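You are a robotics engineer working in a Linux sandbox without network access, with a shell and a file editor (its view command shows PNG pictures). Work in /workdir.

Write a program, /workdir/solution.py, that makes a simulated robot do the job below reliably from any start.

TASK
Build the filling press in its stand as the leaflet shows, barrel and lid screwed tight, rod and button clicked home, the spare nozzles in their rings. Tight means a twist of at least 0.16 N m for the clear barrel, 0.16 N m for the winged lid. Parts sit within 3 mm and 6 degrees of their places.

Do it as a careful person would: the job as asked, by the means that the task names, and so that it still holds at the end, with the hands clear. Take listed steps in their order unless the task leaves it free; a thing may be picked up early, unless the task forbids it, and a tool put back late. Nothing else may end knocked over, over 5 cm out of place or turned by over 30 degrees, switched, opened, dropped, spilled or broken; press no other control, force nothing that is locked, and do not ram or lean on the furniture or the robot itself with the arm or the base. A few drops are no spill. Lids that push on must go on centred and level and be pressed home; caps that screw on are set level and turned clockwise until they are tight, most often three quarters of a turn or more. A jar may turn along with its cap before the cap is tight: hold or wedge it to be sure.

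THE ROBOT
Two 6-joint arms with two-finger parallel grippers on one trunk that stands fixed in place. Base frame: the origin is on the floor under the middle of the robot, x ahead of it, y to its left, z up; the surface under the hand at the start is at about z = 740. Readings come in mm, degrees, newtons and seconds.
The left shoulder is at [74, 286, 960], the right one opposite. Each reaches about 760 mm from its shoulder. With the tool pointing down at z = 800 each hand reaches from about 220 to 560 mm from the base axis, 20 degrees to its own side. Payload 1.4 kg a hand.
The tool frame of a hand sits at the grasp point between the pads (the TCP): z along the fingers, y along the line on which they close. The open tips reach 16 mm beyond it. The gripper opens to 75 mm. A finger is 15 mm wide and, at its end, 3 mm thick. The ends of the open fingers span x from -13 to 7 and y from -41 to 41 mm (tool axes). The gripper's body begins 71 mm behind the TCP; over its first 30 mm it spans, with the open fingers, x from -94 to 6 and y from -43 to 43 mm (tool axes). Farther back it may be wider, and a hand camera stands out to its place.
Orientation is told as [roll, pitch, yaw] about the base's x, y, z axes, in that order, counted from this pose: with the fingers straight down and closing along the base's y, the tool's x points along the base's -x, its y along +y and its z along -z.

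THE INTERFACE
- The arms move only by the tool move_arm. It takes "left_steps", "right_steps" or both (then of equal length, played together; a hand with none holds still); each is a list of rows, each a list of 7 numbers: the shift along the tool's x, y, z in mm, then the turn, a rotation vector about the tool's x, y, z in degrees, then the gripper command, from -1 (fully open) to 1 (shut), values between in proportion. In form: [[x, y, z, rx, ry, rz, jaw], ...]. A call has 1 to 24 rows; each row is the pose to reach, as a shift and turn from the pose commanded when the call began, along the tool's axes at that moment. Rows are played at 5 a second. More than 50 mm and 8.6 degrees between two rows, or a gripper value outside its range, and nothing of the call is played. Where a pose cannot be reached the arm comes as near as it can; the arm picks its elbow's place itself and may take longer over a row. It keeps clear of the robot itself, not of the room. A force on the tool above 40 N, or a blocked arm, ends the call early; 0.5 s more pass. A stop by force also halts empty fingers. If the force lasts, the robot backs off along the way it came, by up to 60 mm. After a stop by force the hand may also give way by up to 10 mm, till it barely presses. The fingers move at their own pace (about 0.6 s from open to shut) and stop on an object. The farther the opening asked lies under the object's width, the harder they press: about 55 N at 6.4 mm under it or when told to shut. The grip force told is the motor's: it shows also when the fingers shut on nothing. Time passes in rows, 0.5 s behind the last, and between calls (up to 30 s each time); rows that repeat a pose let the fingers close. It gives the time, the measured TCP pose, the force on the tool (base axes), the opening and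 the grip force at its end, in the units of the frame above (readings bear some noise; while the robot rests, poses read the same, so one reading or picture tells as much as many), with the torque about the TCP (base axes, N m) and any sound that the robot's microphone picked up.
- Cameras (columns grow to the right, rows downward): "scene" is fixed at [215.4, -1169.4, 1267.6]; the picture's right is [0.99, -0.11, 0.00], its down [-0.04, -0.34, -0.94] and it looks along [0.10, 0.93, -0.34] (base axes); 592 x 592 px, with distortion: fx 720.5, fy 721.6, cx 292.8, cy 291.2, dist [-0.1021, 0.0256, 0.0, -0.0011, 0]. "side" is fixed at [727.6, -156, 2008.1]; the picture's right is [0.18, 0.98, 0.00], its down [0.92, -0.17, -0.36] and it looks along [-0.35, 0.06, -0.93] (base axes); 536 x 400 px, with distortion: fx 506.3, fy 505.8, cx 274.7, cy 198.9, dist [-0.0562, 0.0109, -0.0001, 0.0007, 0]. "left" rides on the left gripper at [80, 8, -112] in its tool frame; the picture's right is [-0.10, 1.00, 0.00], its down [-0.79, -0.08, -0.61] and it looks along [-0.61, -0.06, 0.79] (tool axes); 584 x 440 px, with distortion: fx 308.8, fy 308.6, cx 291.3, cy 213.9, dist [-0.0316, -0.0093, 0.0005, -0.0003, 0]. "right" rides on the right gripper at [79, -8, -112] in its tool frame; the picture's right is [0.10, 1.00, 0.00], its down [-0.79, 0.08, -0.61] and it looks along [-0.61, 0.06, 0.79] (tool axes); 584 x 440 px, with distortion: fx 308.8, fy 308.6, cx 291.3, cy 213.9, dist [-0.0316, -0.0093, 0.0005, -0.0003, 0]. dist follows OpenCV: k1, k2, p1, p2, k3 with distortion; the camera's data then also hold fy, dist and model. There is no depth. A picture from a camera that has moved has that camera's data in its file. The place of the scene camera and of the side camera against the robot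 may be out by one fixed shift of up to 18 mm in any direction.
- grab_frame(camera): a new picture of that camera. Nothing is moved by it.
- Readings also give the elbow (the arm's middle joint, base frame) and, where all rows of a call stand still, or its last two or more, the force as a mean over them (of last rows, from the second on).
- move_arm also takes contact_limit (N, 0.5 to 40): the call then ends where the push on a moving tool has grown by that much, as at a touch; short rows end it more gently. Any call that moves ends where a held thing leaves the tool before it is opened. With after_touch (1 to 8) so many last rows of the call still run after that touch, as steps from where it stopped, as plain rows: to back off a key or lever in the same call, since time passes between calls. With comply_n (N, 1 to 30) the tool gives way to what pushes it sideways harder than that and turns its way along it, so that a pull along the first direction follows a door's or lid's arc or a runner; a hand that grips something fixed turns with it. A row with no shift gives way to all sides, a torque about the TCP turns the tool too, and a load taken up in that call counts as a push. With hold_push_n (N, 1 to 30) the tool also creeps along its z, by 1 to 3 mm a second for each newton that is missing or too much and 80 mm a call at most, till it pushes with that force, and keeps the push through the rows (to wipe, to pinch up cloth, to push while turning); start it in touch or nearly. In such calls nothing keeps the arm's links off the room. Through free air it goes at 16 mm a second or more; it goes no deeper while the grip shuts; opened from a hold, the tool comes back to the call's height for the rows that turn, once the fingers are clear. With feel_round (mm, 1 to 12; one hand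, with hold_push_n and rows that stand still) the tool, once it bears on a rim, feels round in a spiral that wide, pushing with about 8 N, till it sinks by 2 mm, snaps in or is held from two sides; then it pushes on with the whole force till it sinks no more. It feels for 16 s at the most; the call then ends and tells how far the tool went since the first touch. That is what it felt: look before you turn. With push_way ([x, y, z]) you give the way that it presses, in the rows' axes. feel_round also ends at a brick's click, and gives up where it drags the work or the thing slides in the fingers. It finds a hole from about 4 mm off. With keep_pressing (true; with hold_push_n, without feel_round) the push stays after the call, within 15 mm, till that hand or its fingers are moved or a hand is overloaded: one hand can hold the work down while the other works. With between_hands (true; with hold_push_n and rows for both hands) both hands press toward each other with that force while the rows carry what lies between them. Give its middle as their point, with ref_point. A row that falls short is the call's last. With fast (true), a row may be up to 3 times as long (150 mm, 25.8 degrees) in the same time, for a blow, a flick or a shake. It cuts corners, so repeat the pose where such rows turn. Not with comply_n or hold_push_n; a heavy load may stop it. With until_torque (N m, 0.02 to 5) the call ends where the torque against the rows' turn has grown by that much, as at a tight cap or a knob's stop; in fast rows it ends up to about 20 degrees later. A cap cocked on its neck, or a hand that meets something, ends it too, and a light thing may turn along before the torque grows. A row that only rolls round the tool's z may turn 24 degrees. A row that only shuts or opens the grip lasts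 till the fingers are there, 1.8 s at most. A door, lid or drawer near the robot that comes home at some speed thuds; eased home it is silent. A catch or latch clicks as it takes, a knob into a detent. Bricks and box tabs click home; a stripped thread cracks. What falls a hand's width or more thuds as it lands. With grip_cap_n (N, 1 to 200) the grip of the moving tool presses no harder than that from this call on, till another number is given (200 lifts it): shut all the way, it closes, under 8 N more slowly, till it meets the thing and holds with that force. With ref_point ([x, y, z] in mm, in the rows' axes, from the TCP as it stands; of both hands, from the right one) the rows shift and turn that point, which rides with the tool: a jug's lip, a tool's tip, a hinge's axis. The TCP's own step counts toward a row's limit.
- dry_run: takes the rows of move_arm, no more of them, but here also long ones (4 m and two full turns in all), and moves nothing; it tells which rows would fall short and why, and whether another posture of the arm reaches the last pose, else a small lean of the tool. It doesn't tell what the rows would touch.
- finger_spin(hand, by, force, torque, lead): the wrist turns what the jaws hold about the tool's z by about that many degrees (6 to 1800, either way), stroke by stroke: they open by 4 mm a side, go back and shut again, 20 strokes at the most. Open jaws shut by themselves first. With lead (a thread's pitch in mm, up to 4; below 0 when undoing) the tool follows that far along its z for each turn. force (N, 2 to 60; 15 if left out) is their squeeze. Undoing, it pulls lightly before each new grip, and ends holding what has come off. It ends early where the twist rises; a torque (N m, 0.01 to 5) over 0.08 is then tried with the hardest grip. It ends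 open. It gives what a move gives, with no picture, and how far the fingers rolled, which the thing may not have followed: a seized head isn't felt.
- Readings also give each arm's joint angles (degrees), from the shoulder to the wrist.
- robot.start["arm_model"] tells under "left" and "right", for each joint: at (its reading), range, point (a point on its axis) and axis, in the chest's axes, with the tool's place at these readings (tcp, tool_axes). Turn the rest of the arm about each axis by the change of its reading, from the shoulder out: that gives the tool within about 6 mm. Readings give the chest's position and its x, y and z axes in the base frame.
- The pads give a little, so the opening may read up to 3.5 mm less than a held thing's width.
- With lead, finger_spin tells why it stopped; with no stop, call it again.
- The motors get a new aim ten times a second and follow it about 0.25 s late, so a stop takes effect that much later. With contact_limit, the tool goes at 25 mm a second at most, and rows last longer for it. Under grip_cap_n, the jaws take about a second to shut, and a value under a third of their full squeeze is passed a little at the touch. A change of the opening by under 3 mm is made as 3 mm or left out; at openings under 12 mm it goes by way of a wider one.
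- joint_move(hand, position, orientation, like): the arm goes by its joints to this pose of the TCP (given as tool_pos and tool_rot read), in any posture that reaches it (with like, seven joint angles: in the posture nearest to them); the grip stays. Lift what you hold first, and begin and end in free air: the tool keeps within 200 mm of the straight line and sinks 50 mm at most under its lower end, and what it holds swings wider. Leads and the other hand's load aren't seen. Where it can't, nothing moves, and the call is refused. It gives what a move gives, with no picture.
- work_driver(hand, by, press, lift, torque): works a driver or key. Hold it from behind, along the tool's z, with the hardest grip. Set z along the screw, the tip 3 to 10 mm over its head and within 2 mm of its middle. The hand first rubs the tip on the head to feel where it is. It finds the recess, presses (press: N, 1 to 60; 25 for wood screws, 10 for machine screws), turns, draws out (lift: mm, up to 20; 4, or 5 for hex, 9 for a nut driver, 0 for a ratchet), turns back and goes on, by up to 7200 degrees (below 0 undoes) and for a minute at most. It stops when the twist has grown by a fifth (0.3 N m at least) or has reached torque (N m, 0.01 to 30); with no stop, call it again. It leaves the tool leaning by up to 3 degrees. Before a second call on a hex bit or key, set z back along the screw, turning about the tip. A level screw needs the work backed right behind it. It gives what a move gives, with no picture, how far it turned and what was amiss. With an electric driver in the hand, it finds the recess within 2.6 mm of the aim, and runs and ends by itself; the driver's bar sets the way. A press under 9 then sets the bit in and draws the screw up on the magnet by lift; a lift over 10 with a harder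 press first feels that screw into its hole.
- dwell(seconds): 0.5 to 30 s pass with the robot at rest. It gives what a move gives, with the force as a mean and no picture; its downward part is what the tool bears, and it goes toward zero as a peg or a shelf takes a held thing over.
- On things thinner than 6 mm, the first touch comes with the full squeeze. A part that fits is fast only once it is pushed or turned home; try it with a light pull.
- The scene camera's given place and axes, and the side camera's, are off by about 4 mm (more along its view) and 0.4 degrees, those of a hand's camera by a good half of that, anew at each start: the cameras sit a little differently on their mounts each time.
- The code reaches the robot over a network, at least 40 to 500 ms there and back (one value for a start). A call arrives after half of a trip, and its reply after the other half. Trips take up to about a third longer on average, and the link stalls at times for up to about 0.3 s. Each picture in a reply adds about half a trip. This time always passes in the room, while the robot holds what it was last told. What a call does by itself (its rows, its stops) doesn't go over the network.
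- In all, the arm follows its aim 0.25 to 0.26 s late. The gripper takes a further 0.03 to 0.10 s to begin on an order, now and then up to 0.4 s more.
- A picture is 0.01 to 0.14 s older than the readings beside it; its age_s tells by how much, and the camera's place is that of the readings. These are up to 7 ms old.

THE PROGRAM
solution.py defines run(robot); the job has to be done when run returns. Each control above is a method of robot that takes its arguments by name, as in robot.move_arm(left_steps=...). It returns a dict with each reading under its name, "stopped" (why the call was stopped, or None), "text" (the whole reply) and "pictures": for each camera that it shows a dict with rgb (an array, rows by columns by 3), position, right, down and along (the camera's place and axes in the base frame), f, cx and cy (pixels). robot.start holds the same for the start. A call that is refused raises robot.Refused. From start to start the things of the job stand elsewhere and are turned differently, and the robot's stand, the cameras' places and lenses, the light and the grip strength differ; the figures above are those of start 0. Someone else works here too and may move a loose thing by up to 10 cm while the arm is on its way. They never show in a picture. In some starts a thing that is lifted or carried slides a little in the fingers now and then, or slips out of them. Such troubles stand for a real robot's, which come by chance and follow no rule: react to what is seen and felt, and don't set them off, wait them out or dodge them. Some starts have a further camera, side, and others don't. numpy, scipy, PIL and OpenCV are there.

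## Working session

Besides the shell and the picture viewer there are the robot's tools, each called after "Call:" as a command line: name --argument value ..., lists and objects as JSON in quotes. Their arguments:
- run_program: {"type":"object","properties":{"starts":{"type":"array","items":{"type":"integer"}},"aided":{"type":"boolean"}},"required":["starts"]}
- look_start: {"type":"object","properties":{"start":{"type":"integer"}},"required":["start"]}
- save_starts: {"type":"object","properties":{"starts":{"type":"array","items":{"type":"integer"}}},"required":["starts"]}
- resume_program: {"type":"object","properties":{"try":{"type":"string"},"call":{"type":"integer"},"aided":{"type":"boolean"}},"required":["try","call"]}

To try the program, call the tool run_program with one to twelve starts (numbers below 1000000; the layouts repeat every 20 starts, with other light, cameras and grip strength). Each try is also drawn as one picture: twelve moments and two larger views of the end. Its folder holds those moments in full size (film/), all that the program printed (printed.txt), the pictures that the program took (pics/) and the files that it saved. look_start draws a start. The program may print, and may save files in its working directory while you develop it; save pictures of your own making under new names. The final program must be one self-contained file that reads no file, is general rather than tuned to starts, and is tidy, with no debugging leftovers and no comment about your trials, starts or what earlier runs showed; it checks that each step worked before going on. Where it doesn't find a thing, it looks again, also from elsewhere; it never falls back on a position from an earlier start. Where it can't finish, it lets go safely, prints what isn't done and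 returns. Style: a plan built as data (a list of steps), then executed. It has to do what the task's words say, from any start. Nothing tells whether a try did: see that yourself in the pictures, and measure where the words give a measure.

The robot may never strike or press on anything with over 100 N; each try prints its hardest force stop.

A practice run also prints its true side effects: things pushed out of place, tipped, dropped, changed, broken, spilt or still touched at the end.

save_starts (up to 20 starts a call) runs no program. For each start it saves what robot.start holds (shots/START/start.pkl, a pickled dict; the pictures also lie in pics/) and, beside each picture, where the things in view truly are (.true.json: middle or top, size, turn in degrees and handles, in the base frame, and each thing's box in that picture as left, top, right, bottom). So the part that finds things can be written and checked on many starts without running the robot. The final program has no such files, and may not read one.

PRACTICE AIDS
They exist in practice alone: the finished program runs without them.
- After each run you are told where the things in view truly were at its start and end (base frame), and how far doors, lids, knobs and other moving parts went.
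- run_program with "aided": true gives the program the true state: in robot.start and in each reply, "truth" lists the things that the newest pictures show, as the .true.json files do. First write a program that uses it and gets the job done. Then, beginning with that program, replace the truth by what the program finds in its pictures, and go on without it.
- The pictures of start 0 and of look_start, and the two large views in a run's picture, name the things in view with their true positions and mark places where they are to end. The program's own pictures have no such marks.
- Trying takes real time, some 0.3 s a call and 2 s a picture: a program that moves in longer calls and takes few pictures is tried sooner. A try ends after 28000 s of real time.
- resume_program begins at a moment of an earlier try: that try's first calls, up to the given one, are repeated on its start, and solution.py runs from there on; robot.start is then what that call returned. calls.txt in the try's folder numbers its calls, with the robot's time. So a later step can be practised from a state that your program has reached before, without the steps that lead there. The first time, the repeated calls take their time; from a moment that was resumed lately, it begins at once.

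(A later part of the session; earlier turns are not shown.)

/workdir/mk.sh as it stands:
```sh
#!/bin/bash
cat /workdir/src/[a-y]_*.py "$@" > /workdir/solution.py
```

```bash
cd /workdir && cat src/j_job.py
```

```text
# ---------------------------------------------------------------- the job

@dataclass
class Seat:
    """A part's place in the stand's frame, and heights counted from that place."""
    x: float
    z: float
    above: float         # where the part is brought to first
    rims: tuple          # where it may catch on its way down
    rests: float         # where it comes to rest, or is let go if it drops
    drops: bool = False  # whether it falls the rest of the way
    cap: bool = False    # whether it goes over what is there, not into it
    turn: float = 0.0    # how far it is turned from its place as it is put on
    trial: bool = False  # whether it only goes on to try the thread; it first feels how high the rim is


THREAD, MM_PER_DEGREE = 6.0, 3 / 360
SEATS = {"green nozzle": Seat(RING_XS["green nozzle"], 20, above=38, rims=(), rests=1, drops=True),
         "pink nozzle": Seat(RING_XS["pink nozzle"], 20, above=38, rims=(), rests=1, drops=True),
         "ring": Seat(POCKET_X, 44, above=32, rims=(6,), rests=0),
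         "yellow nozzle": Seat(POCKET_X, 23, above=50, rims=(), rests=17, drops=True),
         "barrel": Seat(POCKET_X, 47, above=38, rims=(12,), rests=THREAD),
         "piston": Seat(POCKET_X, 61, above=106, rims=(86,), rests=77, drops=True),
         "rod": Seat(POCKET_X, 72.7, above=86, rims=(11,), rests=1.5),
         "lid": Seat(POCKET_X, 136, above=56, rims=(33, 23, 11), rests=THREAD, cap=True, turn=3),
         "button": Seat(POCKET_X, 171, above=30, rims=(9.5,), rests=1.5, cap=True)}
LID_TRIAL = replace(SEATS["lid"], above=42, rims=(11,), trial=True)

PLAN = [("set_in", "green nozzle"),
        ("set_in", "pink nozzle"),
        ("set_in", "ring"),
        ("set_in", "yellow nozzle"),
        ("screw_tight", "barrel"),
        ("try_thread", "lid"),
        ("set_in", "piston"),
        ("click_home", "rod"),
        ("screw_tight", "lid"),
        ("click_home", "button")]
TURNING_OVER = [("turn_over", "barrel"), ("screw_tight", "barrel"), ("try_thread", "lid")]

ATTEMPTS = 8
LIGHT_PUSH, FIRM_PUSH = 3.0, 5.0
TURNING_PUSH = 8.0  # keeps the ring flat in its pocket
MOST_DRIFT = 6.0    # how far a part that sinks deep into the barrel may draw it aside
SEARCHES = ((3, 0.7, 0), (5, 1.2, 1.5), (3, 1.5, 4))  # lean, sideways force and radius of each round of feeling for a hole
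CLICK_PUSHES = (6, 10, 14, 17, 20, 24)
RISING_TWIST, TIGHT_TWIST = 0.3, 0.5  # as the joints show them, with 0.1 to 0.25 of friction
STALL = 0.35                          # how much twist beyond tight, summed over readings in a row, makes sure of it
LAST_TURN = 70.0                      # how far before the thread's end the firm grip takes over
THREAD_TURN, THREAD_DOUBT = 735.0, 40.0  # how far a tight part is turned back till it comes free
TRIAL_TURNS = (30, -15)               # a thread that has taken lets go only after it has been turned in and out again


class Job(Scene):
    """Takes the parts and fits them."""

    def __init__(self, robot):
        super().__init__(robot)
        self.to_do = list(PLAN)

    @property
    def holder(self):
        return next((arm for arm in self.arms.values() if arm.load), None)

    # ------------------------------------------------------------ taking and putting down

    def allowed(self, grasp):
        if clearance(stack([grasp.tool]), hand_balls(grasp.opening), TRUNK, floor=0)[0] > 50:
            return True
        self.make_way(grasp.arm)
        return grasp.arm.may_descend(grasp.tool, grasp.rise, grasp.opening)

    def choose_carry(self, thing, goal):
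        """A grasp, if there is any, and the site to carry the part to."""
        for _ in range(4):
            grasp, destination = self.space.next_carry(thing, goal)
            if not grasp:
                break
            if self.allowed(grasp):
                return grasp, destination
            self.space.failures.append(grasp)
        return next(filter(self.allowed, self.space.loose_grasps(thing)[:100]), None), None

    def reach_over(self, grasp):
        """Brings the open hand above the grasp and takes a picture. The grasp counts as failed till the fingers hold the part."""
        self.space.failures.append(grasp)
        grasp.arm.opening = grasp.opening
        return self.look_at_close(grasp.arm, grasp.tool.shifted(Z * grasp.rise))

    def close_on(self, thing, pose, grasp):
        arm, tool = grasp.arm, pose * grasp.pose
        for up, tolerance in ((grasp.rise, 6), (20, 3), (0, 1.3)):
            if up < grasp.rise or length((arm.tool.pos - tool.pos)[:2]) > tolerance:
                arm.settle_at(tool.shifted(Z * up), tolerance)
                if length(arm.tool.pos - tool.pos - Z * up) > tolerance + 4:
                    log("  off", up, tool.step_to(arm.tool), arm.exerted(arm.tool.pos)[:3], arm.aim - arm.q)
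                    raise Trouble(f"the fingers did not get round the {thing.name}")
        before = tool.step_to(arm.tool)[:3]
        arm.grip(thing.force)
        log("  grip", before, tool.step_to(arm.tool)[:3], arm.width)
        held = arm.tool.inverse * pose
        held = held.shifted(-Y * held(Z * grasp.pose(GRIP_POINT)[2])[1])
        arm.load, thing.pose = Load(thing, grasp.hold, held, held), None
        if not arm.holding:
            raise Trouble(f"the fingers missed the {thing.name}")
        self.space.failures.pop()

    def take(self, thing, goal):
        """Picks the part up and gives the site to carry it to: the goal, a place for a new grasp, or None for any free spot."""
        for _ in range(8):
            grasp, destination = self.choose_carry(thing, goal)
            if not grasp:
                self.drag(thing)
                continue
            log("take", thing.name, grasp.arm.side, "tilt", round(bearing([abs(grasp.pose.axis[2]), grasp.pose.rot[2, 0] * -1])), grasp.hold.fingertips, grasp.hold.from_below, thing.pose.pos,
                "to goal" if destination is goal else destination and ("relay", destination.pose.pos, upright(destination.pose)))
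            thing.pose = grasp.site.pose
            pose = self.measure_loose(thing, self.reach_over(grasp))
            if not pose or length((pose.pos - grasp.site.pose.pos)[:2]) > 7:
                self.space.failures.pop()
            elif grasp.arm.reaches(pose * grasp.pose):
                self.close_on(thing, pose, grasp)
                grasp.arm.move_to(grasp.arm.tool.shifted((pose.axis if upright(pose) else Z) * grasp.site.rise))
                self.measure_load(grasp.arm, grasp.arm.look())
                return destination
        raise Trouble(f"the {thing.name} is never where it was seen")

    def measure_loose(self, thing, view):
        """The pose of a loose part as the view shows it; if it doesn't, the part is looked for and None is given."""
        pose = self.measure(thing, view, FAINT_MATCH if thing.confirmed else GOOD_MATCH)
        thing.confirmed = False
        if not pose:
            self.locate(thing, thing.pose.pos)
        return pose

    def drag(self, thing):
        """Draws a part that the fingers cannot get round to a better place, with the shut fingertips resting on it."""
        choice = self.space.best_drag(thing)
        if not choice:
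            raise Trouble(f"the {thing.name} lies where no hand can get at it")
        (arm, tool, shift), planned = choice, thing.pose
        log("drag", thing.name, arm.side, tool.pos, round(angle_between(tool.axis, -Z)), shift)
        arm.opening = 0.0
        pose = self.measure_loose(thing, self.look_at_close(arm, tool.shifted(Z * 35)))
        if pose:
            tool = tool.shifted(pose.pos - planned.pos)
            arm.settle_at(tool.shifted(Z * 8), 2)
            arm.move_to(tool.shifted(-Z * 8), pace=3)
            start = arm.loaded_tool()
            arm.play([arm.pressing_aim(start.shifted(shift * k), start(FINGERTIP) + shift * k, -Z * FIRM_PUSH) for k in np.linspace(0, 1, 20)])
            log("  dragged", tool.step_to(start)[:3], start.step_to(arm.loaded_tool())[:3], SPY.tr(thing.name))
            arm.move_to(arm.tool.shifted(Z * 35))
            thing.pose = thing.pose.shifted(shift)
            self.locate(thing, thing.pose.pos)

    def let_go(self, arm, site):
        load = arm.load
        load.thing.pose, arm.load = arm.tool * load.pose, None
        arm.open_to(site.opening(load.hold))
        arm.move_to(arm.tool.shifted(Z * max(site.rise, load.hold.rise)))

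    def put_down(self, arm, site=None):
        """Sets the load on the table, at the site if the hand can get there."""
        thing = arm.load.thing
        if not site or np.isinf(self.space.placing(arm, site)[1]):
            sites = [] if arm.load.hold.loose else self.space.waysides(thing)
            site = min(sites, key=lambda s: self.space.placing(arm, s)[1], default=None)
            if not site or np.isinf(self.space.placing(arm, site)[1]):
                return self.let_down(arm)
        self.measure_load(arm, self.look_at_close(arm, self.space.placing(arm, site)[0].shifted(Z * 30)))
        tool = nearest_placing(arm, site)
        arm.move_to(tool.shifted(Z * 6))
        arm.move_to(tool.shifted(-Z * 2), pace=4)
        log("  put down", tool.step_to(arm.tool))
        self.let_go(arm, site)
        thing.pose = settled(thing, thing.pose)

    def let_down(self, arm):
        """Lets the load go just over the table, and looks how it has come to rest."""
        thing, tool = arm.load.thing, self.space.letting_down(arm)
        if not tool:
            raise Trouble(f"there is no place to put the {thing.name} down")
        log("  let down", tool.pos, round(angle_between(tool.axis, -Z)), "lean", round(angle_between((tool * arm.load.pose).axis, Z)))
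        self.travel(arm, tool.shifted(Z * 30))
        arm.settle_at(tool, 2)
        self.let_go(arm, Site(tool))
        self.locate(thing, thing.pose.pos)

    def reverse(self, thing):
        """Puts the held part down and from now on takes its other end for the top."""
        thing.top_known = True
        self.put_down(self.holder)
        thing.pose = end_for_end(thing.shape, thing.pose)

    def fetch(self, thing, goal):
        """Ends with the part in a hand, in a grasp that suits the goal."""
        for _ in range(6):
            destination = goal if self.holder else self.take(thing, goal)
            if destination is goal and self.suits(self.holder, goal):
                return self.holder
            self.put_down(self.holder, destination if destination is not goal else None)
        raise Trouble(f"no grasp on the {thing.name} suits its seat")

    def suits(self, arm, goal):
        load = arm.load
        fingertips = load.pose.inverse([(-5, 0, 15), (7, 0, 15)])[:, 2].min()
        too_low = load.thing.stands_well and fingertips < load.hold.fingertips - 3
        return not too_low and not load.hold.loose and np.isfinite(self.space.placing(arm, goal)[1])

    # ------------------------------------------------------------ bringing a part into its hole

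    def site(self, thing, seat, height, rise):
        touching = [self.stand] + [other for other, place in self.seated.items() if place.pos[0] == seat.x]
        return Site(self.stand.pose * Pose([seat.x, 0, seat.z + height]), rise, tuple(touching), play=20 if seat.rests == THREAD else 12,
                    lean_effort=3 if thing.shape is BARREL else 1.5, turn_step=60 if thing.shape is RING else 15)

    def entry(self, thing, seat):
        """The site at which the hand is lowest while it brings the part."""
        site = self.site(thing, seat, seat.rests, seat.above - seat.rests)
        if seat is SEATS["lid"]:  # the thread is two turns long, so the wings end as they begin: best along the stand
            return replace(site, askew_effort=7)
        return replace(site, swing=TRIAL_TURNS) if seat.trial else site

    def note_seated(self, thing, height):
        """Notes that the part is in its hole, so far above its seat."""
        seat, pose = SEATS[thing.name], thing.pose or self.holder.tool * self.holder.load.pose
        self.seated[thing] = self.brought[thing] = Pose([seat.x, 0, seat.z + height], turn_z(pose.yaw - self.stand.pose.yaw))
        thing.pose = thing.pose and self.stand.pose * self.seated[thing]

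    def height(self, thing):
        return self.seated[thing].pos[2] - SEATS[thing.name].z

    def insert(self, thing, seat):
        """Brings the part into its hole, where the hand still holds it, and gives the height that it gets down to."""
        for ahead in (0, 2.5, -2.5, 0, 5, -5):
            site = self.entry(thing, seat)
            arm = self.fetch(thing, site)
            tool = self.space.placing(arm, site)[0].shifted(Z * site.rise)
            view = self.look_at_close(arm, tool) if length(tool.step_to(arm.tool)) > 8 else arm.look()
            self.measure_load(arm, view)
            place = self.measure_stand(view) * Pose([seat.x, 0, seat.z])
            if not self.suits(arm, self.entry(thing, seat)):
                continue
            tool = nearest_placing(arm, replace(site, pose=place * Pose(rot=turn_z(seat.turn))))
            height = self.lower(arm, seat, place, tool.shifted(np.cross(tool.rot[:, 1], Z) * ahead))
            if height is not None:
                return height
            arm.play([arm.q])
            arm.move_to(tool.shifted(Z * seat.above))
        raise Trouble(f"the {thing.name} does not go into its hole")

    def lower(self, arm, seat, place, tool):
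        """Lowers the load past each rim; tool is the pose that has it seated. Gives the height it gets to, or None if it sticks."""
        def height():
            return (place.inverse * arm.loaded_tool() * arm.load.pose).pos[2]

        def touch(pose, rim):
            arm.settle_at(pose.shifted(Z * (rim + 5)))
            report(arm, place, "over")
            arm.move_to(pose.shifted(Z * (rim - 5)), pace=3)
            report(arm, place, "touch")

        arm.settle_at(tool.shifted(Z * (seat.above - 6)), 1.5)
        if seat.trial:
            beside = tool.shifted(np.cross(tool.rot[:, 1], Z) * 10)
            touch(beside, seat.rims[0])
            tool, place = (pose.shifted(Z * (height() - seat.rims[0])) for pose in (tool, place))
            arm.move_to(beside.shifted(Z * (seat.rims[0] + 12)))

        def gets_below(level):
            """Feels for the hole for as long as the load stands above this height."""
            for search in SEARCHES:
                if height() > level:
                    self.feel(arm, tool.shifted(Z * (height() - 2)), place(Z * (height() - 2)), seat, *search)
                    report(arm, place, "rocked")
            return height() < level

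        for rim, below in zip(seat.rims, (*seat.rims[1:], seat.rests)):
            level = rim - min(3.5, (rim - below) / 2)
            if height() > level:
                touch(tool, rim)
            if height() > rim + 6 or not gets_below(level):
                return None
        if seat.rims:
            tool = tool.shifted(np.clip(arm.loaded_tool().pos - tool.pos, -2, 2) * [1, 1, 0])
< truncated lines 286-300 >
..., tool, point, seat, lean, drag, radius):
        """Rocks the load round under a light push, drawing it the way that hooks its lowest edge behind the rim."""
        angles = np.arange(0, 541, 30)
        push = np.clip(MOST_DRIFT / arm.drift(tool, point), LIGHT_PUSH / 2, LIGHT_PUSH) if seat.drops else LIGHT_PUSH
        aims = []
        for angle, share in zip(angles, np.minimum(1, np.minimum(angles, angles[-1] - angles) / 90)):
            way = turn_z(angle + (90 if seat.cap else -90))[:, 0] * share
            rocked = tool.turned_about(point, rotation(turn_z(angle)[:, 0] * lean * share)).shifted(way * radius)
            aims.append(arm.pressing_aim(rocked, point, way * drag - Z * push * min(1, (angle + 30) / 90)))
        arm.play(aims)

    def push(self, arm, *forces):
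        """Presses the load straight down where it is, with one force after the other."""
        part = arm.loaded_tool() * arm.load.pose
        tool = arm.loaded_tool().turned_about(part.pos, turn_onto(part.axis, Z))
        arm.press([arm.pressing_aim(tool, part.pos, -Z * force) for force in np.repeat(forces, 2)])

    # ------------------------------------------------------------ parts that are in their holes

    def take_seated(self, thing, turn, firm=True):
        """Grips a part that is in its hole, so that as much as can be of this clockwise turn is in reach."""
        for _ in range(6):
            site = replace(self.site(thing, SEATS[thing.name], 0, 40), pose=thing.pose)
            grasp = self.space.best_stroke(thing, site, turn, firm)
            if not grasp:
                break
            log("  stroke", grasp.arm.side, round(angle_between(grasp.pose.axis, -Z)), grasp.hold.fingertips)
            view = self.reach_over(grasp)
            pose = thing.shape is LID and not self.lean and self.measure(thing, view, GOOD_MATCH, turn=45)
            if pose:
                self.note_seated(thing, self.height(thing) + wrap(pose.yaw - site.pose.yaw) * MM_PER_DEGREE)
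            else:
                stand = self.measure_stand(view, may_lean=SEATS[thing.name].rests == THREAD)
                pose = stand * self.seated[thing]
            pose = Pose(pose.pos, turn_z(pose.yaw))
            if abs(wrap(pose.yaw - site.pose.yaw)) > 8:
                self.space.failures.pop()
            elif grasp.arm.reaches(pose * grasp.pose):
                self.close_on(thing, stand * self.place(thing) if self.lean else pose, grasp)
                if self.lean:
                    self.set_upright(grasp.arm, stand)
                return grasp.arm
        raise Trouble(f"no hand can get at the {thing.name}")

    def set_upright(self, arm, stand):
        """Lifts a leaning press by the held part, turns its ring in line with the pocket and lowers it again."""
        load, ring, seat = arm.load, self.things["ring"], SEATS["ring"]
        place = stand * Pose([seat.x, 0, seat.z])
        arm.settle_at((stand * self.seated[load.thing] * load.pose.inverse).shifted(Z * (seat.above - 6)), 2)
        view = arm.look()
        self.measure_load(arm, view)
        hanging = arm.tool * load.pose * self.seated[load.thing].inverse * self.seated[ring]
        fit = search_shape(RING, [hanging * Pose(rot=turn_z(angle)) for angle in range(0, 60, 4)], view, (1.5, 1.5, 1, 0.5, 0.5, 3))
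        log("  hanging", round(fit.match, 2), fit.count, hanging.step_to(fit.pose), SPY.tr("ring"), view=view, items=[(RING, fit.pose)])
        hanging = fit.pose if fit.match > 0.5 else hanging
        turn = (hanging.yaw - place.yaw + 10) % 60 - 10
        held = arm.tool.inverse * hanging
        arm.load = replace(load, pose=held)
        try:
            self.lower(arm, seat, place, Pose(place.pos, turn_z(hanging.yaw - turn)) * held.inverse)
        finally:
            arm.load, self.lean = load, None

    def straighten(self):
        """Sets a leaning press upright; turning it then shows that the pocket holds the ring."""
        if self.holder:
            self.put_down(self.holder)
        thing = next(self.things[name] for name in ("lid", "barrel") if self.things[name] in self.seated)
        height = self.height(thing)
        self.tighten(self.take_seated(thing, 75), warily=True)
        self.release(thing)
        self.note_seated(thing, self.height(thing) if height > 0 else 0.0)

    def release(self, thing):
        arm, seat = self.holder, SEATS[thing.name]
        if not seat.drops:
            arm.play([arm.q])
        self.let_go(arm, self.site(thing, seat, 0, 29 if thing.shape is PISTON else 40))
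        self.note_seated(thing, self.height(thing))
        return arm

    def thread_poses(self, arm, start, angles):
        axis = (start * arm.load.pose).pos
        return [start.turned_about(axis, turn_z(-angle)).shifted(-Z * angle * MM_PER_DEGREE) for angle in angles]

    def room_to_turn(self, arm, way):
        """How far the arm can turn its seated load: clockwise if way is 1, anticlockwise if it is -1."""
        thing, tools = arm.load.thing, self.thread_poses(arm, arm.loaded_tool(), way * np.arange(5, 211, 5))
        efforts = self.space.efforts(arm, thing, arm.load.hold, stack(tools), self.site(thing, SEATS[thing.name], 0, 40), spare=False)
        return 5.0 * np.cumprod(np.isfinite(efforts)).sum()

    def turn(self, arm, start, first, last, push):
        """Turns the load from one clockwise angle to another, counted from the start, and gives the twist that it then exerts."""
        thing, axis = arm.load.thing, (start * arm.load.pose).pos
        angles = np.linspace(first, last, 4 + int(abs(last - first) / 6))[1:]
        if thing in self.seated:
            self.seated[thing] = self.seated[thing].moved([0, 0, (first - last) * MM_PER_DEGREE, 0, 0, first - last])
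        arm.press([arm.pressing_aim(tool, axis, -Z * push) for tool in self.thread_poses(arm, start, angles)])
        return -arm.exerted(axis, -Z * push)[5]

    def turns_left(self, thing):
        return self.height(thing) / MM_PER_DEGREE

    def tighten(self, arm, warily):
        """Turns the seated load clockwise as far as the arm can, and tells whether it stalled."""
        thing, start, room = arm.load.thing, arm.loaded_tool(), self.room_to_turn(arm, 1)
        angle = twist = excess = 0.0
        all_ = []
        while excess < STALL and angle < room:
            running = 0 if warily else self.turns_left(thing) - LAST_TURN
            if running < 1 and arm.load.hold.effort > 1 and angle > 0:
                break
            step = 1.5 if excess else 3 if twist > RISING_TWIST and running < 1 else np.clip(running, 6, 45)
            last = min(angle + step, room)
            twist = self.turn(arm, start, angle, last, TURNING_PUSH)
            angle, excess = last, max(excess + twist - TIGHT_TWIST, 0)
            all_.append(twist)
        log("  turned", round(angle), "left", round(self.turns_left(thing)), np.array(all_))
        return excess >= STALL

    def lift_off(self, arm, angles):
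        """Turns the load through the angles, which free it from its thread, and lifts it; the rest must stay behind."""
        self.seated.pop(arm.load.thing, None)
        for _ in range(3):
            start = arm.loaded_tool()
            for first, last in zip((0, *angles), angles):
                self.turn(arm, start, first, last, LIGHT_PUSH / 2)
            free = arm.loaded_tool()
            arm.move_to(free.shifted(Z * 35), pace=6)
            if not self.press_moved(arm.look(), [Pose(Z * 35)]):
                return
            arm.settle_at(free.shifted(Z * 10))
            arm.move_to(free, pace=3)
            self.feel(arm, free, (free * arm.load.pose).pos, SEATS["ring"], *SEARCHES[0])
            angles = TRIAL_TURNS
        raise Trouble(f"the {arm.load.thing.name} does not come off")

    def shown_seated(self, thing, view):
        expected = self.measure_stand(view, without=thing) * self.seated[thing]
        fit = search_shape(thing.shape, [expected], view, (1, 1, 1, 1, 1, 10), blockers=self.blockers(thing, expected))
        log("  check", thing.name, round(fit.match, 2), fit.count, expected.step_to(fit.pose), view=view, items=[(thing.shape, fit.pose)])
        return fit.match > 0.5 and fit.count > 25 and length(fit.pose.pos - expected.pos) < 4 and angle_between(fit.pose.axis, Z) < 6

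    def check(self, thing, arm):
        """Makes sure that the part is in its hole, if need be from other sides."""
        if self.shown_seated(thing, arm.look()):
            return
        for view in best_views(thing.pose.pos, self.overview, 3):
            if any(self.shown_seated(thing, v) for v in self.look_from([(view.side, self.calibration.tool(view.side, view.q))])):
                return
        seat, expected = self.seated.pop(thing), thing.pose
        self.locate(thing, expected.pos)
        if length(thing.pose.pos - expected.pos) > 5 or angle_between(thing.pose.axis, Z) > 6:
            raise Trouble(f"the {thing.name} was not in its seat")
        self.seated[thing], thing.pose = seat, expected

    # ------------------------------------------------------------ the steps of the plan

    def bring(self, thing):
        if thing not in self.seated:
            seat = SEATS[thing.name]
            self.insert(thing, seat)
            self.note_seated(thing, 0.0 if seat.drops else seat.rests)

    def set_in(self, thing):
        self.bring(thing)
        self.check(thing, self.release(thing) if self.holder else min(self.arms.values(), key=lambda arm: arm.parked))

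    def try_thread(self, lid):
        """The barrel's ends look alike, but the lid's thread takes on only one: on the other the lid sinks right down."""
        barrel = self.things["barrel"]
        if not barrel.top_known:
            takes = self.insert(lid, LID_TRIAL) > THREAD / 2
            log("  thread takes", takes, SPY.tr("barrel"))
            self.lift_off(self.holder, TRIAL_TURNS)
            barrel.top_known = True
            if not takes:
                self.to_do[1:1] = TURNING_OVER
        if self.holder:
            self.put_down(self.holder)

    def turn_over(self, thing):
        """Unscrews the part and reverses it."""
        thing.top_known = False
        while thing in self.seated:
            to_go = THREAD_TURN - self.turns_left(thing)
            arm = self.take_seated(thing, -to_go - THREAD_DOUBT)
            room = self.room_to_turn(arm, -1)
            if to_go + THREAD_DOUBT <= room or to_go <= THREAD_DOUBT + 1:
                self.lift_off(arm, (-min(to_go + THREAD_DOUBT, room),))
            else:
                self.turn(arm, arm.loaded_tool(), 0, -min(room, to_go - THREAD_DOUBT), TURNING_PUSH)
                log("  undo", room, "of", to_go)
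                self.release(thing)
        if self.holder:
            self.reverse(thing)

    def screw_tight(self, thing):
        """A stall before the thread's end may be the arm's own; it counts only if it comes again in a new grasp."""
        self.bring(thing)
        doubtful = False
        for _ in range(30):
            to_go = self.turns_left(thing)
            if to_go < -360:
                break
            arm = self.holder or self.take_seated(thing, max(to_go, 0) + 45, doubtful or to_go < LAST_TURN + 10)
            stalled = self.tighten(arm, doubtful)
            self.release(thing)
            left = self.turns_left(thing)
            if stalled and (left < 3 or doubtful and to_go - left < 46):
                self.note_seated(thing, 0.0)
                return self.check(thing, arm)
            doubtful = stalled
        raise Trouble(f"the {thing.name} does not get tight")

    def click_home(self, thing):
        arm = next((arm for arm in self.arms.values() if arm.clicked), None)
        if not arm or thing not in self.seated:
            self.bring(thing)
            arm = self.holder or self.take_seated(thing, 15)
            self.press_home(arm)
            self.release(thing)
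        self.note_seated(thing, 0.0)
        self.check(thing, arm)

    def press_home(self, arm):
        thing = arm.load.thing
        for force in CLICK_PUSHES:
            if not arm.clicked:
                self.push(arm, force, force, LIGHT_PUSH)
                report(arm, self.stand.pose * self.seated[thing], f"{force} N")
        if not arm.clicked:
            del self.seated[thing]
            arm.play([arm.q])
            arm.move_to(arm.tool.shifted(Z * (SEATS[thing.name].above - 40)))
            if thing.mixed_up and thing.shape is ROD:  # only one of its ends clicks
                self.reverse(thing)
            raise Trouble(f"the {thing.name} does not click")

    def recover(self):
        """Gets the hands into free air, and finds a part again that got away."""
        lost = None
        for arm in self.arms.values():
            if arm.parked and not arm.load:
                arm.take_aim()
                continue
            arm.play([arm.q] * 2)
            if arm.load and arm.load.thing in self.seated:
                self.release(arm.load.thing)
            elif arm.load and not arm.holding:
                lost, arm.load.thing.pose, arm.load = arm.load.thing, arm.tool * arm.load.pose, None
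            if not arm.load:
                arm.open_to(arm.width + 12)
            tools = [arm.tool.shifted(Z * up) for up in (50, 30, 15, 0)]
            arm.move_to(next(filter(arm.reaches, tools), arm.tool))
            arm.take_aim()
        if lost:
            self.locate(lost, lost.pose.pos)
        if self.lean:
            self.straighten()

    def carry_out(self, action, name):
        for arm in self.arms.values():
            arm.heard = ""
        for attempt in range(ATTEMPTS):
            try:
                if attempt:
                    self.recover()
                return getattr(self, action)(self.things[name])
            except Trouble as trouble:
                print(f"{name}: {trouble}")
                log("TROUBLE", trouble)
        raise Trouble(f"the {name} could not be fitted")

    def work(self):
        while self.to_do:
            log("=====", *self.to_do[0])
            self.carry_out(*self.to_do[0])
            log("truth", SPY.tr(self.to_do[0][1]))
            self.to_do.pop(0)

    def stand_clear(self):
        if self.holder and self.holder.load.thing in self.seated:
            self.release(self.holder.load.thing)
        elif self.holder:
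            self.put_down(self.holder)
        for arm in self.arms.values():
            self.park(arm)


def run(robot):
    job = Job(robot)
    try:
        job.survey()
        job.work()
        print("The filling press is built.")
    except (Trouble, robot.Refused) as trouble:
        print(f"Stopped: {trouble}. Not done: {', '.join(' '.join(step).replace('_', ' ') for step in job.to_do)}.")
    try:
        job.stand_clear()
    except (Trouble, robot.Refused) as trouble:
        print(f"The hands could not be drawn back: {trouble}.")
```

```bash
cd /workdir && cp -r src bak/src_057 && ./mk.sh x_job.py && python3 -c "import ast;ast.parse(open('solution.py').read())" && cat x_job.py && sed -n 280,302p src/j_job.py && cat lg.sh
```

```text
import resource, pickle, time, traceback
np.set_printoptions(linewidth=200,suppress=True,precision=2)
NAMES={'press stand':'stand','drying block':'block','nozzle ring':'ring','clear barrel':'barrel','plunger rod':'rod','winged lid':'lid','thumb button':'button','piston':'piston','green nozzle':'green nozzle','pink nozzle':'pink nozzle','yellow nozzle':'yellow nozzle'}
def tpose(t):
    P=Pose([*t['centre'][:2],t['foot_top_z'][0]],turn_z(t['yaw']))
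    if t['name']=='press stand': P=P*Pose([10,0,0])
    if t['tilt']>45:
        h={'clear barrel':100}.get(t['name'],38)
        P=Pose(t['centre'],turn_z(t['yaw'])@turn_y(t['tilt']))*Pose([0,0,-h/2])
    return P
LIMIT=1300
class Spy:
    def __init__(self,robot):
        global SPY; SPY=self
        self.robot=robot; self.start=robot.start; self.Refused=robot.Refused; self.truth={}; self.calls=0; self.see(robot.start)
    def see(self,r):
        for t in r.get('truth',[]) or []: self.truth[NAMES.get(t['name'],t['name'])]=t
    def __getattr__(self,n):
        f=getattr(self.robot,n)
        def g(**k):
            if self.calls>LIMIT: raise SystemError('too many calls')
            r=f(**k); self.calls+=1
            if n=='grab_frame': self.see(r)
            else:
                for l in r.get('text','').split('\n'):
                    if l and not l.startswith(('stops so far','left_','right_','time_s','chest','left joints','right joints')): log('   >>',l[:200])
            return r
        return g
    def tr(self,n):
        t=self.truth.get(n); return t and (t['centre'],t['foot_top_z'],t['yaw'],t['tilt'])
TR=[]
LOG=open('log.txt','w')
def packv(view): return (view.side,view.q,(view.camera.pos,view.camera.rot),[(p.pos,p.rot) for s,p in view.blockers[:3]],dict(f=view.focal[0],fy=view.focal[1],cx=view.middle[0],cy=view.middle[1],dist=view.lens),cv2.imencode('.png',view.rgb)[1])
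def log(*a,view=None,items=(),survey=None):
    print(SPY.calls,*a,file=LOG,flush=True)
    snapshot()
    if a[0]=='TROUBLE':
        TR.append(str(a[1])[:30])
        if TR.count(TR[-1])>=(2 if 'nowhere' in str(a[1]) else 4): raise SystemError('same trouble again')
    if survey is not None: pickle.dump(([packv(v) for v in survey],SPY.start if a[0]=='survey' else None,dict(SPY.truth)),open(f's{SPY.calls}.pkl','wb'))
    if view is not None:
        pickle.dump((a[:2],view.side,view.q,(view.camera.pos,view.camera.rot),[(p.pos,p.rot) for s,p in view.blockers[:3]],dict(f=view.focal[0],fy=view.focal[1],cx=view.middle[0],cy=view.middle[1],dist=view.lens),
            cv2.imencode('.png',view.rgb)[1],[([k for k,v in globals().items() if v is s][0],p.pos,p.rot) for g,gp in items for s,p in ([(m,gp*mp) for m,mp in g.members] if isinstance(g,Group) else [(g,gp)])],dict(SPY.truth)),open(f'v{SPY.calls}_{a[0].split()[-1]}_{a[1] if isinstance(a[1],str) else ""}.pkl'.replace(' ','-'),'wb'))
def report(arm, seat, tag=''):
    part = arm.loaded_tool() * arm.load.pose
    d = seat.inverse * part
    w = arm.exerted(part.pos,-Z*3)
    log(f'   {tag} at', d.pos.round(1), 'lean', rotation_vector(turn_onto(Z, d.axis))[:2].round(1), 'yaw %.1f' % wrap(d.yaw, arm.load.thing.period or 15), 'F', w[:3].round(1))
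JOB=None
_init=Job.__init__
def _i(self,robot):
    global JOB; _init(self,robot); JOB=self
Job.__init__=_i
def pp(p): return p and (p.pos,p.rot)
def snapshot():
    j=JOB
    if j is None or j.space.known_table is None: return
    pickle.dump(dict(values=j.calibration.values,mounts={s:pp(m) for s,m in j.calibration.mounts.items()},poses={n:pp(t.pose) for n,t in j.things.items()},seated={t.name:pp(p) for t,p in j.seated.items()},brought={t.name:pp(p) for t,p in j.brought.items()},to_do=list(j.to_do),top=j.things['barrel'].top_known,
        arms={s:(a.aim,a.opening,a.load and (a.load.thing.name,tuple(vars(a.load.hold).values()),pp(a.load.pose))) for s,a in j.arms.items()},leaflets=[h.corners for h in j.space.leaflets],table=j.space.known_table.corners[j.space.known_table.hull.vertices],truth=SPY.truth),open(f'st{SPY.calls}.pkl','wb'))
_run=run
def run(robot):
    t0=time.time()
    try: _run(Spy(robot))
    except Exception as e: log(traceback.format_exc()); print('CRASH',repr(e))
    print('calls',SPY.calls,'real',round(time.time()-t0),'cpu',round(time.process_time()),'MB',resource.getrusage(0).ru_maxrss//1000)
            if height() > level:
                touch(tool, rim)
            if height() > rim + 6 or not gets_below(level):
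                return None
        if seat.rims:
            tool = tool.shifted(np.clip(arm.loaded_tool().pos - tool.pos, -2, 2) * [1, 1, 0])
        if seat.drops:
            arm.settle_at(tool.shifted(Z * min(seat.rests + 12, height())))
            arm.move_to(tool.shifted(Z * seat.rests), pace=4)
        else:
            self.push(arm, LIGHT_PUSH)
            if height() > seat.rests + 4.5 and gets_below(seat.rests + 4.5):
                self.push(arm, LIGHT_PUSH)
        report(arm, place, "down")
        if seat.trial and height() > seat.rests / 2:
            self.feel(arm, arm.loaded_tool(), place(Z * height()), seat, 2, 0, 0)
            self.push(arm, FIRM_PUSH)
            report(arm, place, "shaken down")
        return height() if height() < seat.rests + 4.5 else None

    def feel(self, arm, tool, point, seat, lean, drag, radius):
        """Rocks the load round under a light push, drawing it the way that hooks its lowest edge behind the rim."""
        angles = np.arange(0, 541, 30)
#!/bin/bash
# lg.sh run from to
awk -v a=$2 -v b=$3 '$1+0>=a && $1+0<=b' runs/$1/log.txt | sed -e 's/array//g' -e 's/  */ /g' -e 's/\[ /[/g' -e 's/ \]/]/g' -e 's/\.0\([],]\)/\1/g' | cut -c1-${4:-150}
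```

Call:
run_program --starts '[84,45,55,36,37,38,39]' --aided true

```text
start 84: the program ran to its end; ended at 1334 s after 888 calls; force stops 1, the hardest at 40 N; side effects: none; picture: runs/058_start84/film.png
truly, at the start (base frame, mm): press stand middle [667.0, 38.0, 765.0], turned -95.0 degrees; nozzle ring middle [768.0, -90.0, 747.0], turned 1.0 degrees; pink nozzle middle [521.0, 156.0, 759.0], turned -27.0 degrees; yellow nozzle middle [387.0, 374.0, 759.0], turned 121.0 degrees; green nozzle middle [401.0, -45.0, 759.0], turned -145.0 degrees; piston middle [583.0, 167.0, 751.0], turned -17.0 degrees; clear barrel middle [552.0, -180.0, 760.0], turned 178.0 degrees; plunger rod middle [406.0, 92.0, 798.0], turned -103.0 degrees; winged lid middle [545.0, 68.0, 751.0], turned 1.0 degrees; thumb button middle [429.0, -120.0, 752.0], turned -150.0 degrees; drying block middle [421.0, 156.0, 756.0], turned -103.0 degrees; green felt pen middle [497.0, 464.0, 758.0], turned -90.0 degrees; pen rest middle [497.0, 459.0, 749.0], turned -90.0 degrees; crank handle middle [397.0, 510.0, 756.0], turned -90.0 degrees; thumb nut middle [572.0, 470.0, 747.0], turned -90.0 degrees; rubber chuck middle [397.0, 575.0, 750.0], turned -90.0 degrees
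truly, at the end (base frame, mm): press stand middle [666.0, 39.0, 765.0], turned -95.0 degrees; nozzle ring middle [670.0, 78.0, 791.0], turned 82.0 degrees; pink nozzle middle [661.0, -23.0, 779.0], turned -46.0 degrees; yellow nozzle middle [670.0, 79.0, 782.0], turned 37.0 degrees; green nozzle middle [664.0, 20.0, 779.0], turned -118.0 degrees; piston middle [670.0, 79.0, 812.0], turned 17.0 degrees; clear barrel middle [670.0, 78.0, 837.0], turned 108.0 degrees; plunger rod middle [670.0, 79.0, 867.0], turned -73.0 degrees; winged lid middle [670.0, 78.0, 888.0], turned -51.0 degrees; thumb button middle [670.0, 79.0, 924.0], turned -124.0 degrees; crank handle middle [397.0, 510.0, 756.0], turned -90.0 degrees; rubber chuck middle [397.0, 575.0, 750.0], turned -90.0 degrees; green felt pen middle [497.0, 464.0, 758.0], turned -90.0 degrees; pen rest middle [497.0, 459.0, 749.0], turned -90.0 degrees; small wheel middle [477.0, 575.0, 754.0], turned -90.0 degrees; drive wheel middle [452.0, 670.0, 753.0], turned -90.0 degrees
ring: the right arm did not get there: stopped in row 8 (right hand): the force on the tool passed its limit at 40 N (the readings are from after the stop); the commanded pose is now the measured one
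The filling press is built.
calls 888 real 987 cpu 157 MB 459

start 45: the program ran to its end; ended at 1459 s after 831 calls; force stops 0; side effects: none; picture: runs/058_start45/film.png
truly, at the start (base frame, mm): press stand middle [577.0, -15.0, 765.0], turned -90.0 degrees; nozzle ring middle [472.0, 74.0, 747.0], turned 149.0 degrees; pink nozzle middle [608.0, 182.0, 759.0], turned 43.0 degrees; yellow nozzle middle [517.0, 266.0, 759.0], turned 42.0 degrees; green nozzle middle [313.0, 134.0, 759.0], turned 20.0 degrees; piston middle [502.0, -185.0, 751.0], turned 2.0 degrees; clear barrel middle [363.0, 3.0, 760.0], turned -10.0 degrees; plunger rod middle [393.0, 89.0, 798.0], turned -82.0 degrees; winged lid middle [385.0, -105.0, 751.0], turned -174.0 degrees; thumb button middle [673.0, -97.0, 752.0], turned -4.0 degrees; drying block middle [383.0, 154.0, 756.0], turned -82.0 degrees; green felt pen middle [447.0, 414.0, 758.0], turned -90.0 degrees; pen rest middle [447.0, 409.0, 749.0], turned -90.0 degrees; crank handle middle [347.0, 460.0, 756.0], turned -90.0 degrees; thumb nut middle [522.0, 420.0, 747.0], turned -90.0 degrees; purple pen holder middle [590.0, 415.0, 782.0], turned -90.0 degrees
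truly, at the end (base frame, mm): press stand middle [577.0, -15.0, 765.0], turned -90.0 degrees; nozzle ring middle [577.0, 25.0, 791.0], turned 149.0 degrees; pink nozzle middle [576.0, -77.0, 779.0], turned -31.0 degrees; yellow nozzle middle [578.0, 25.0, 782.0], turned -37.0 degrees; green nozzle middle [576.0, -34.0, 779.0], turned -24.0 degrees; piston middle [577.0, 25.0, 812.0], turned -9.0 degrees; clear barrel middle [577.0, 25.0, 837.0], turned -145.0 degrees; plunger rod middle [577.0, 25.0, 867.0], turned -107.0 degrees; winged lid middle [577.0, 25.0, 888.0], turned 91.0 degrees; thumb button middle [577.0, 25.0, 924.0], turned -6.0 degrees; crank handle middle [347.0, 460.0, 756.0], turned -90.0 degrees; rubber chuck middle [347.0, 525.0, 750.0], turned -90.0 degrees; green felt pen middle [447.0, 414.0, 758.0], turned -90.0 degrees; small wheel middle [427.0, 525.0, 754.0], turned -90.0 degrees; pen rest middle [447.0, 409.0, 749.0], turned -90.0 degrees; drive wheel middle [402.0, 620.0, 753.0], turned -90.0 degrees
rod: the rod does not click
The filling press is built.
calls 831 real 1069 cpu 143 MB 454

start 55: the program ran to its end; ended at 1853 s after 1130 calls; force stops 0; side effects: none; picture: runs/058_start55/film.png
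truly, at the start (base frame, mm): press stand middle [575.0, -33.0, 765.0], turned -94.0 degrees; nozzle ring middle [496.0, 125.0, 747.0], turned 52.0 degrees; pink nozzle middle [485.0, -50.0, 759.0], turned 117.0 degrees; yellow nozzle middle [486.0, 232.0, 759.0], turned 22.0 degrees; green nozzle middle [432.0, -94.0, 759.0], turned 22.0 degrees; piston middle [357.0, -110.0, 751.0], turned 56.0 degrees; clear barrel middle [609.0, -234.0, 760.0], turned -49.0 degrees; plunger rod middle [322.0, -29.0, 798.0], turned -83.0 degrees; winged lid middle [389.0, -245.0, 751.0], turned -76.0 degrees; thumb button middle [439.0, 7.0, 752.0], turned 168.0 degrees; crank handle middle [297.0, 410.0, 756.0], turned -90.0 degrees; rubber chuck middle [297.0, 475.0, 750.0], turned -90.0 degrees; small wheel middle [377.0, 475.0, 754.0], turned -90.0 degrees; green felt pen middle [397.0, 364.0, 758.0], turned -90.0 degrees; pen rest middle [397.0, 359.0, 749.0], turned -90.0 degrees; drive wheel middle [352.0, 570.0, 753.0], turned -90.0 degrees
truly, at the end (base frame, mm): press stand middle [573.0, -33.0, 765.0], turned -96.0 degrees; nozzle ring middle [577.0, 7.0, 791.0], turned 22.0 degrees; pink nozzle middle [567.0, -93.0, 779.0], turned 153.0 degrees; yellow nozzle middle [577.0, 6.0, 782.0], turned -69.0 degrees; green nozzle middle [572.0, -53.0, 779.0], turned 15.0 degrees; piston middle [577.0, 6.0, 812.0], turned 6.0 degrees; clear barrel middle [577.0, 7.0, 837.0], turned 164.0 degrees; plunger rod middle [577.0, 6.0, 867.0], turned -59.0 degrees; winged lid middle [577.0, 7.0, 888.0], turned -95.0 degrees; thumb button middle [577.0, 6.0, 924.0], turned 147.0 degrees; crank handle middle [297.0, 410.0, 756.0], turned -90.0 degrees; rubber chuck middle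 [297.0, 475.0, 750.0], turned -90.0 degrees; small wheel middle [377.0, 475.0, 754.0], turned -90.0 degrees; drive wheel middle [352.0, 570.0, 753.0], turned -90.0 degrees; green felt pen middle [397.0, 364.0, 758.0], turned -90.0 degrees; pen rest middle [397.0, 359.0, 749.0], turned -90.0 degrees
The filling press is built.
calls 1130 real 1255 cpu 169 MB 457

start 36: the program ran to its end; ended at 1381 s after 813 calls; force stops 0; side effects: none; picture: runs/058_start36/film.png
truly, at the start (base frame, mm): press stand middle [473.0, -180.0, 765.0], turned -80.0 degrees; nozzle ring middle [512.0, 10.0, 747.0], turned 123.0 degrees; pink nozzle middle [288.0, -17.0, 759.0], turned -89.0 degrees; yellow nozzle middle [411.0, 208.0, 759.0], turned -24.0 degrees; green nozzle middle [363.0, 320.0, 759.0], turned -22.0 degrees; piston middle [254.0, -98.0, 751.0], turned -153.0 degrees; clear barrel middle [337.0, -127.0, 760.0], turned -121.0 degrees; plunger rod middle [293.0, 59.0, 798.0], turned -96.0 degrees; winged lid middle [201.0, -200.0, 751.0], turned 138.0 degrees; thumb button middle [437.0, 92.0, 752.0], turned 104.0 degrees; drying block middle [300.0, 125.0, 756.0], turned -96.0 degrees; leaflet middle [698.0, -56.0, 873.0], turned -83.0 degrees; green felt pen middle [347.0, 414.0, 758.0], turned -90.0 degrees; pen rest middle [347.0, 409.0, 749.0], turned -90.0 degrees; thumb nut middle [422.0, 420.0, 747.0], turned -90.0 degrees; crank handle middle [247.0, 460.0, 756.0], turned -90.0 degrees
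truly, at the end (base frame, mm): press stand middle [472.0, -181.0, 765.0], turned -81.0 degrees; nozzle ring middle [466.0, -141.0, 791.0], turned 156.0 degrees; pink nozzle middle [481.0, -241.0, 779.0], turned -95.0 degrees; yellow nozzle middle [466.0, -142.0, 782.0], turned -70.0 degrees; green nozzle middle [474.0, -199.0, 779.0], turned -145.0 degrees; piston middle [466.0, -141.0, 812.0], turned 138.0 degrees; clear barrel middle [466.0, -141.0, 837.0], turned -108.0 degrees; plunger rod middle [466.0, -141.0, 867.0], turned -144.0 degrees; winged lid middle [466.0, -141.0, 888.0], turned -81.0 degrees; thumb button middle [466.0, -141.0, 924.0], turned 86.0 degrees; crank handle middle [247.0, 460.0, 756.0], turned -90.0 degrees; green felt pen middle [347.0, 414.0, 758.0], turned -90.0 degrees; rubber chuck middle [247.0, 525.0, 750.0], turned -90.0 degrees; pen rest middle [347.0, 409.0, 749.0], turned -90.0 degrees; small wheel middle [327.0, 525.0, 754.0], turned -90.0 degrees; thumb nut middle [422.0, 420.0, 747.0], turned -90.0 degrees
The filling press is built.
calls 813 real 1031 cpu 142 MB 460

start 37: the program ran to its end; ended at 1711 s after 986 calls; force stops 0; side effects: none; picture: runs/058_start37/film.png
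truly, at the start (base frame, mm): press stand middle [515.0, -19.0, 765.0], turned -90.0 degrees; nozzle ring middle [332.0, -71.0, 747.0], turned -94.0 degrees; pink nozzle middle [227.0, -52.0, 759.0], turned -85.0 degrees; yellow nozzle middle [332.0, 58.0, 759.0], turned -108.0 degrees; green nozzle middle [334.0, 148.0, 759.0], turned -130.0 degrees; piston middle [366.0, -301.0, 751.0], turned -79.0 degrees; clear barrel middle [495.0, -267.0, 760.0], turned 59.0 degrees; plunger rod middle [272.0, -1.0, 798.0], turned -90.0 degrees; winged lid middle [283.0, -169.0, 751.0], turned -97.0 degrees; thumb button middle [357.0, 3.0, 752.0], turned -179.0 degrees; drying block middle [272.0, 65.0, 756.0], turned -90.0 degrees; green felt pen middle [347.0, 364.0, 758.0], turned -90.0 degrees; pen rest middle [347.0, 359.0, 749.0], turned -90.0 degrees; thumb nut middle [422.0, 370.0, 747.0], turned -90.0 degrees; purple pen holder middle [490.0, 365.0, 782.0], turned -90.0 degrees; crank handle middle [247.0, 410.0, 756.0], turned -90.0 degrees
truly, at the end (base frame, mm): press stand middle [514.0, -19.0, 765.0], turned -92.0 degrees; nozzle ring middle [516.0, 21.0, 791.0], turned -95.0 degrees; pink nozzle middle [513.0, -79.0, 779.0], turned -117.0 degrees; yellow nozzle middle [516.0, 22.0, 782.0], turned -78.0 degrees; green nozzle middle [513.0, -37.0, 779.0], turned -179.0 degrees; piston middle [515.0, 22.0, 812.0], turned -88.0 degrees; clear barrel middle [516.0, 21.0, 837.0], turned -88.0 degrees; plunger rod middle [515.0, 22.0, 867.0], turned -50.0 degrees; winged lid middle [516.0, 21.0, 888.0], turned -92.0 degrees; thumb button middle [515.0, 22.0, 924.0], turned -166.0 degrees; crank handle middle [247.0, 410.0, 756.0], turned -90.0 degrees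; rubber chuck middle [247.0, 475.0, 750.0], turned -90.0 degrees; small wheel middle [327.0, 475.0, 754.0], turned -90.0 degrees; green felt pen middle [347.0, 364.0, 758.0], turned -90.0 degrees; drive wheel middle [302.0, 570.0, 753.0], turned -90.0 degrees; pen rest middle [347.0, 359.0, 749.0], turned -90.0 degrees
The filling press is built.
calls 986 real 1174 cpu 153 MB 456

start 38: the program ran to its end; ended at 1078 s after 713 calls; force stops 0; side effects: none; picture: runs/058_start38/film.png
truly, at the start (base frame, mm): press stand middle [550.0, -68.0, 765.0], turned -93.0 degrees; nozzle ring middle [558.0, 182.0, 747.0], turned 162.0 degrees; pink nozzle middle [270.0, -7.0, 759.0], turned 97.0 degrees; yellow nozzle middle [507.0, 100.0, 759.0], turned -175.0 degrees; green nozzle middle [389.0, 220.0, 759.0], turned -54.0 degrees; piston middle [428.0, -77.0, 751.0], turned 142.0 degrees; clear barrel middle [436.0, -178.0, 760.0], turned 130.0 degrees; plunger rod middle [321.0, 99.0, 798.0], turned -90.0 degrees; winged lid middle [389.0, 22.0, 751.0], turned -3.0 degrees; thumb button middle [444.0, 330.0, 752.0], turned 174.0 degrees; crank handle middle [297.0, 510.0, 756.0], turned -90.0 degrees; green felt pen middle [397.0, 464.0, 758.0], turned -90.0 degrees; rubber chuck middle [297.0, 575.0, 750.0], turned -90.0 degrees; pen rest middle [397.0, 459.0, 749.0], turned -90.0 degrees; small wheel middle [377.0, 575.0, 754.0], turned -90.0 degrees; thumb nut middle [472.0, 470.0, 747.0], turned -90.0 degrees
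truly, at the end (base frame, mm): press stand middle [549.0, -68.0, 765.0], turned -94.0 degrees; nozzle ring middle [552.0, -28.0, 791.0], turned 83.0 degrees; pink nozzle middle [544.0, -128.0, 779.0], turned 81.0 degrees; yellow nozzle middle [551.0, -27.0, 782.0], turned -177.0 degrees; green nozzle middle [547.0, -87.0, 779.0], turned -130.0 degrees; piston middle [552.0, -28.0, 812.0], turned 129.0 degrees; clear barrel middle [552.0, -28.0, 837.0], turned 56.0 degrees; plunger rod middle [552.0, -28.0, 867.0], turned -127.0 degrees; winged lid middle [552.0, -28.0, 888.0], turned 87.0 degrees; thumb button middle [552.0, -28.0, 924.0], turned 127.0 degrees; crank handle middle [297.0, 510.0, 756.0], turned -90.0 degrees; green felt pen middle [397.0, 464.0, 758.0], turned -90.0 degrees; pen rest middle [397.0, 459.0, 749.0], turned -90.0 degrees; thumb nut middle [472.0, 470.0, 747.0], turned -90.0 degrees; purple pen holder middle [540.0, 465.0, 782.0], turned -90.0 degrees; drying block middle [320.0, 163.0, 756.0], turned -90.0 degrees
The filling press is built.
calls 713 real 851 cpu 129 MB 456

start 39: the program ran to its end; ended at 1500 s after 947 calls; force stops 0; side effects: none; picture: runs/058_start39/film.png
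truly, at the start (base frame, mm): press stand middle [457.0, -29.0, 765.0], turned -95.0 degrees; nozzle ring middle [314.0, -94.0, 747.0], turned 59.0 degrees; pink nozzle middle [402.0, 99.0, 759.0], turned 136.0 degrees; yellow nozzle middle [430.0, 172.0, 759.0], turned -152.0 degrees; green nozzle middle [381.0, 244.0, 759.0], turned -154.0 degrees; piston middle [366.0, 32.0, 751.0], turned 170.0 degrees; clear barrel middle [415.0, -218.0, 760.0], turned 143.0 degrees; plunger rod middle [272.0, 49.0, 798.0], turned -90.0 degrees; winged lid middle [273.0, -243.0, 751.0], turned -19.0 degrees; thumb button middle [326.0, 255.0, 752.0], turned 93.0 degrees; drying block middle [272.0, 115.0, 756.0], turned -90.0 degrees; green felt pen middle [347.0, 414.0, 758.0], turned -90.0 degrees; pen rest middle [347.0, 409.0, 749.0], turned -90.0 degrees; thumb nut middle [422.0, 420.0, 747.0], turned -90.0 degrees; purple pen holder middle [490.0, 415.0, 782.0], turned -90.0 degrees; crank handle middle [247.0, 460.0, 756.0], turned -90.0 degrees
truly, at the end (base frame, mm): press stand middle [456.0, -29.0, 765.0], turned -97.0 degrees; nozzle ring middle [461.0, 11.0, 791.0], turned 20.0 degrees; pink nozzle middle [449.0, -89.0, 779.0], turned 158.0 degrees; yellow nozzle middle [462.0, 11.0, 782.0], turned 130.0 degrees; green nozzle middle [453.0, -48.0, 779.0], turned 167.0 degrees; piston middle [461.0, 11.0, 812.0], turned 153.0 degrees; clear barrel middle [461.0, 11.0, 837.0], turned -115.0 degrees; plunger rod middle [461.0, 11.0, 867.0], turned -142.0 degrees; winged lid middle [461.0, 11.0, 888.0], turned 76.0 degrees; thumb button middle [461.0, 11.0, 924.0], turned -22.0 degrees; crank handle middle [247.0, 460.0, 756.0], turned -90.0 degrees; green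 felt pen middle [347.0, 414.0, 758.0], turned -90.0 degrees; rubber chuck middle [247.0, 525.0, 750.0], turned -90.0 degrees; pen rest middle [347.0, 409.0, 749.0], turned -90.0 degrees; small wheel middle [327.0, 525.0, 754.0], turned -90.0 degrees; thumb nut middle [422.0, 420.0, 747.0], turned -90.0 degrees
The filling press is built.
calls 947 real 1099 cpu 154 MB 459
```

```bash
cd /workdir && grep -n "TROUBLE\|=====" runs/058_start84/log.txt | cut -c1-120 | head -20; grep -n "TROUBLE\|=====" runs/058_start45/log.txt | cut -c1-120
```

```text
13:75 ===== set_in green nozzle
24:102 ===== set_in pink nozzle
35:132 ===== set_in ring
44:168 TROUBLE the right arm did not get there: stopped in row 8 (right hand): the force on the tool passed its limit at
63:239 ===== set_in yellow nozzle
74:263 ===== screw_tight barrel
158:521 ===== try_thread lid
178:573 ===== set_in piston
199:615 ===== click_home rod
221:657 ===== screw_tight lid
280:848 ===== click_home button
13:75 ===== set_in green nozzle
24:104 ===== set_in pink nozzle
36:136 ===== set_in ring
49:163 ===== set_in yellow nozzle
60:191 ===== screw_tight barrel
127:414 ===== try_thread lid
146:459 ===== set_in piston
165:502 ===== click_home rod
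186:544 TROUBLE the rod does not click
205:579 ===== screw_tight lid
258:748 ===== click_home button
```

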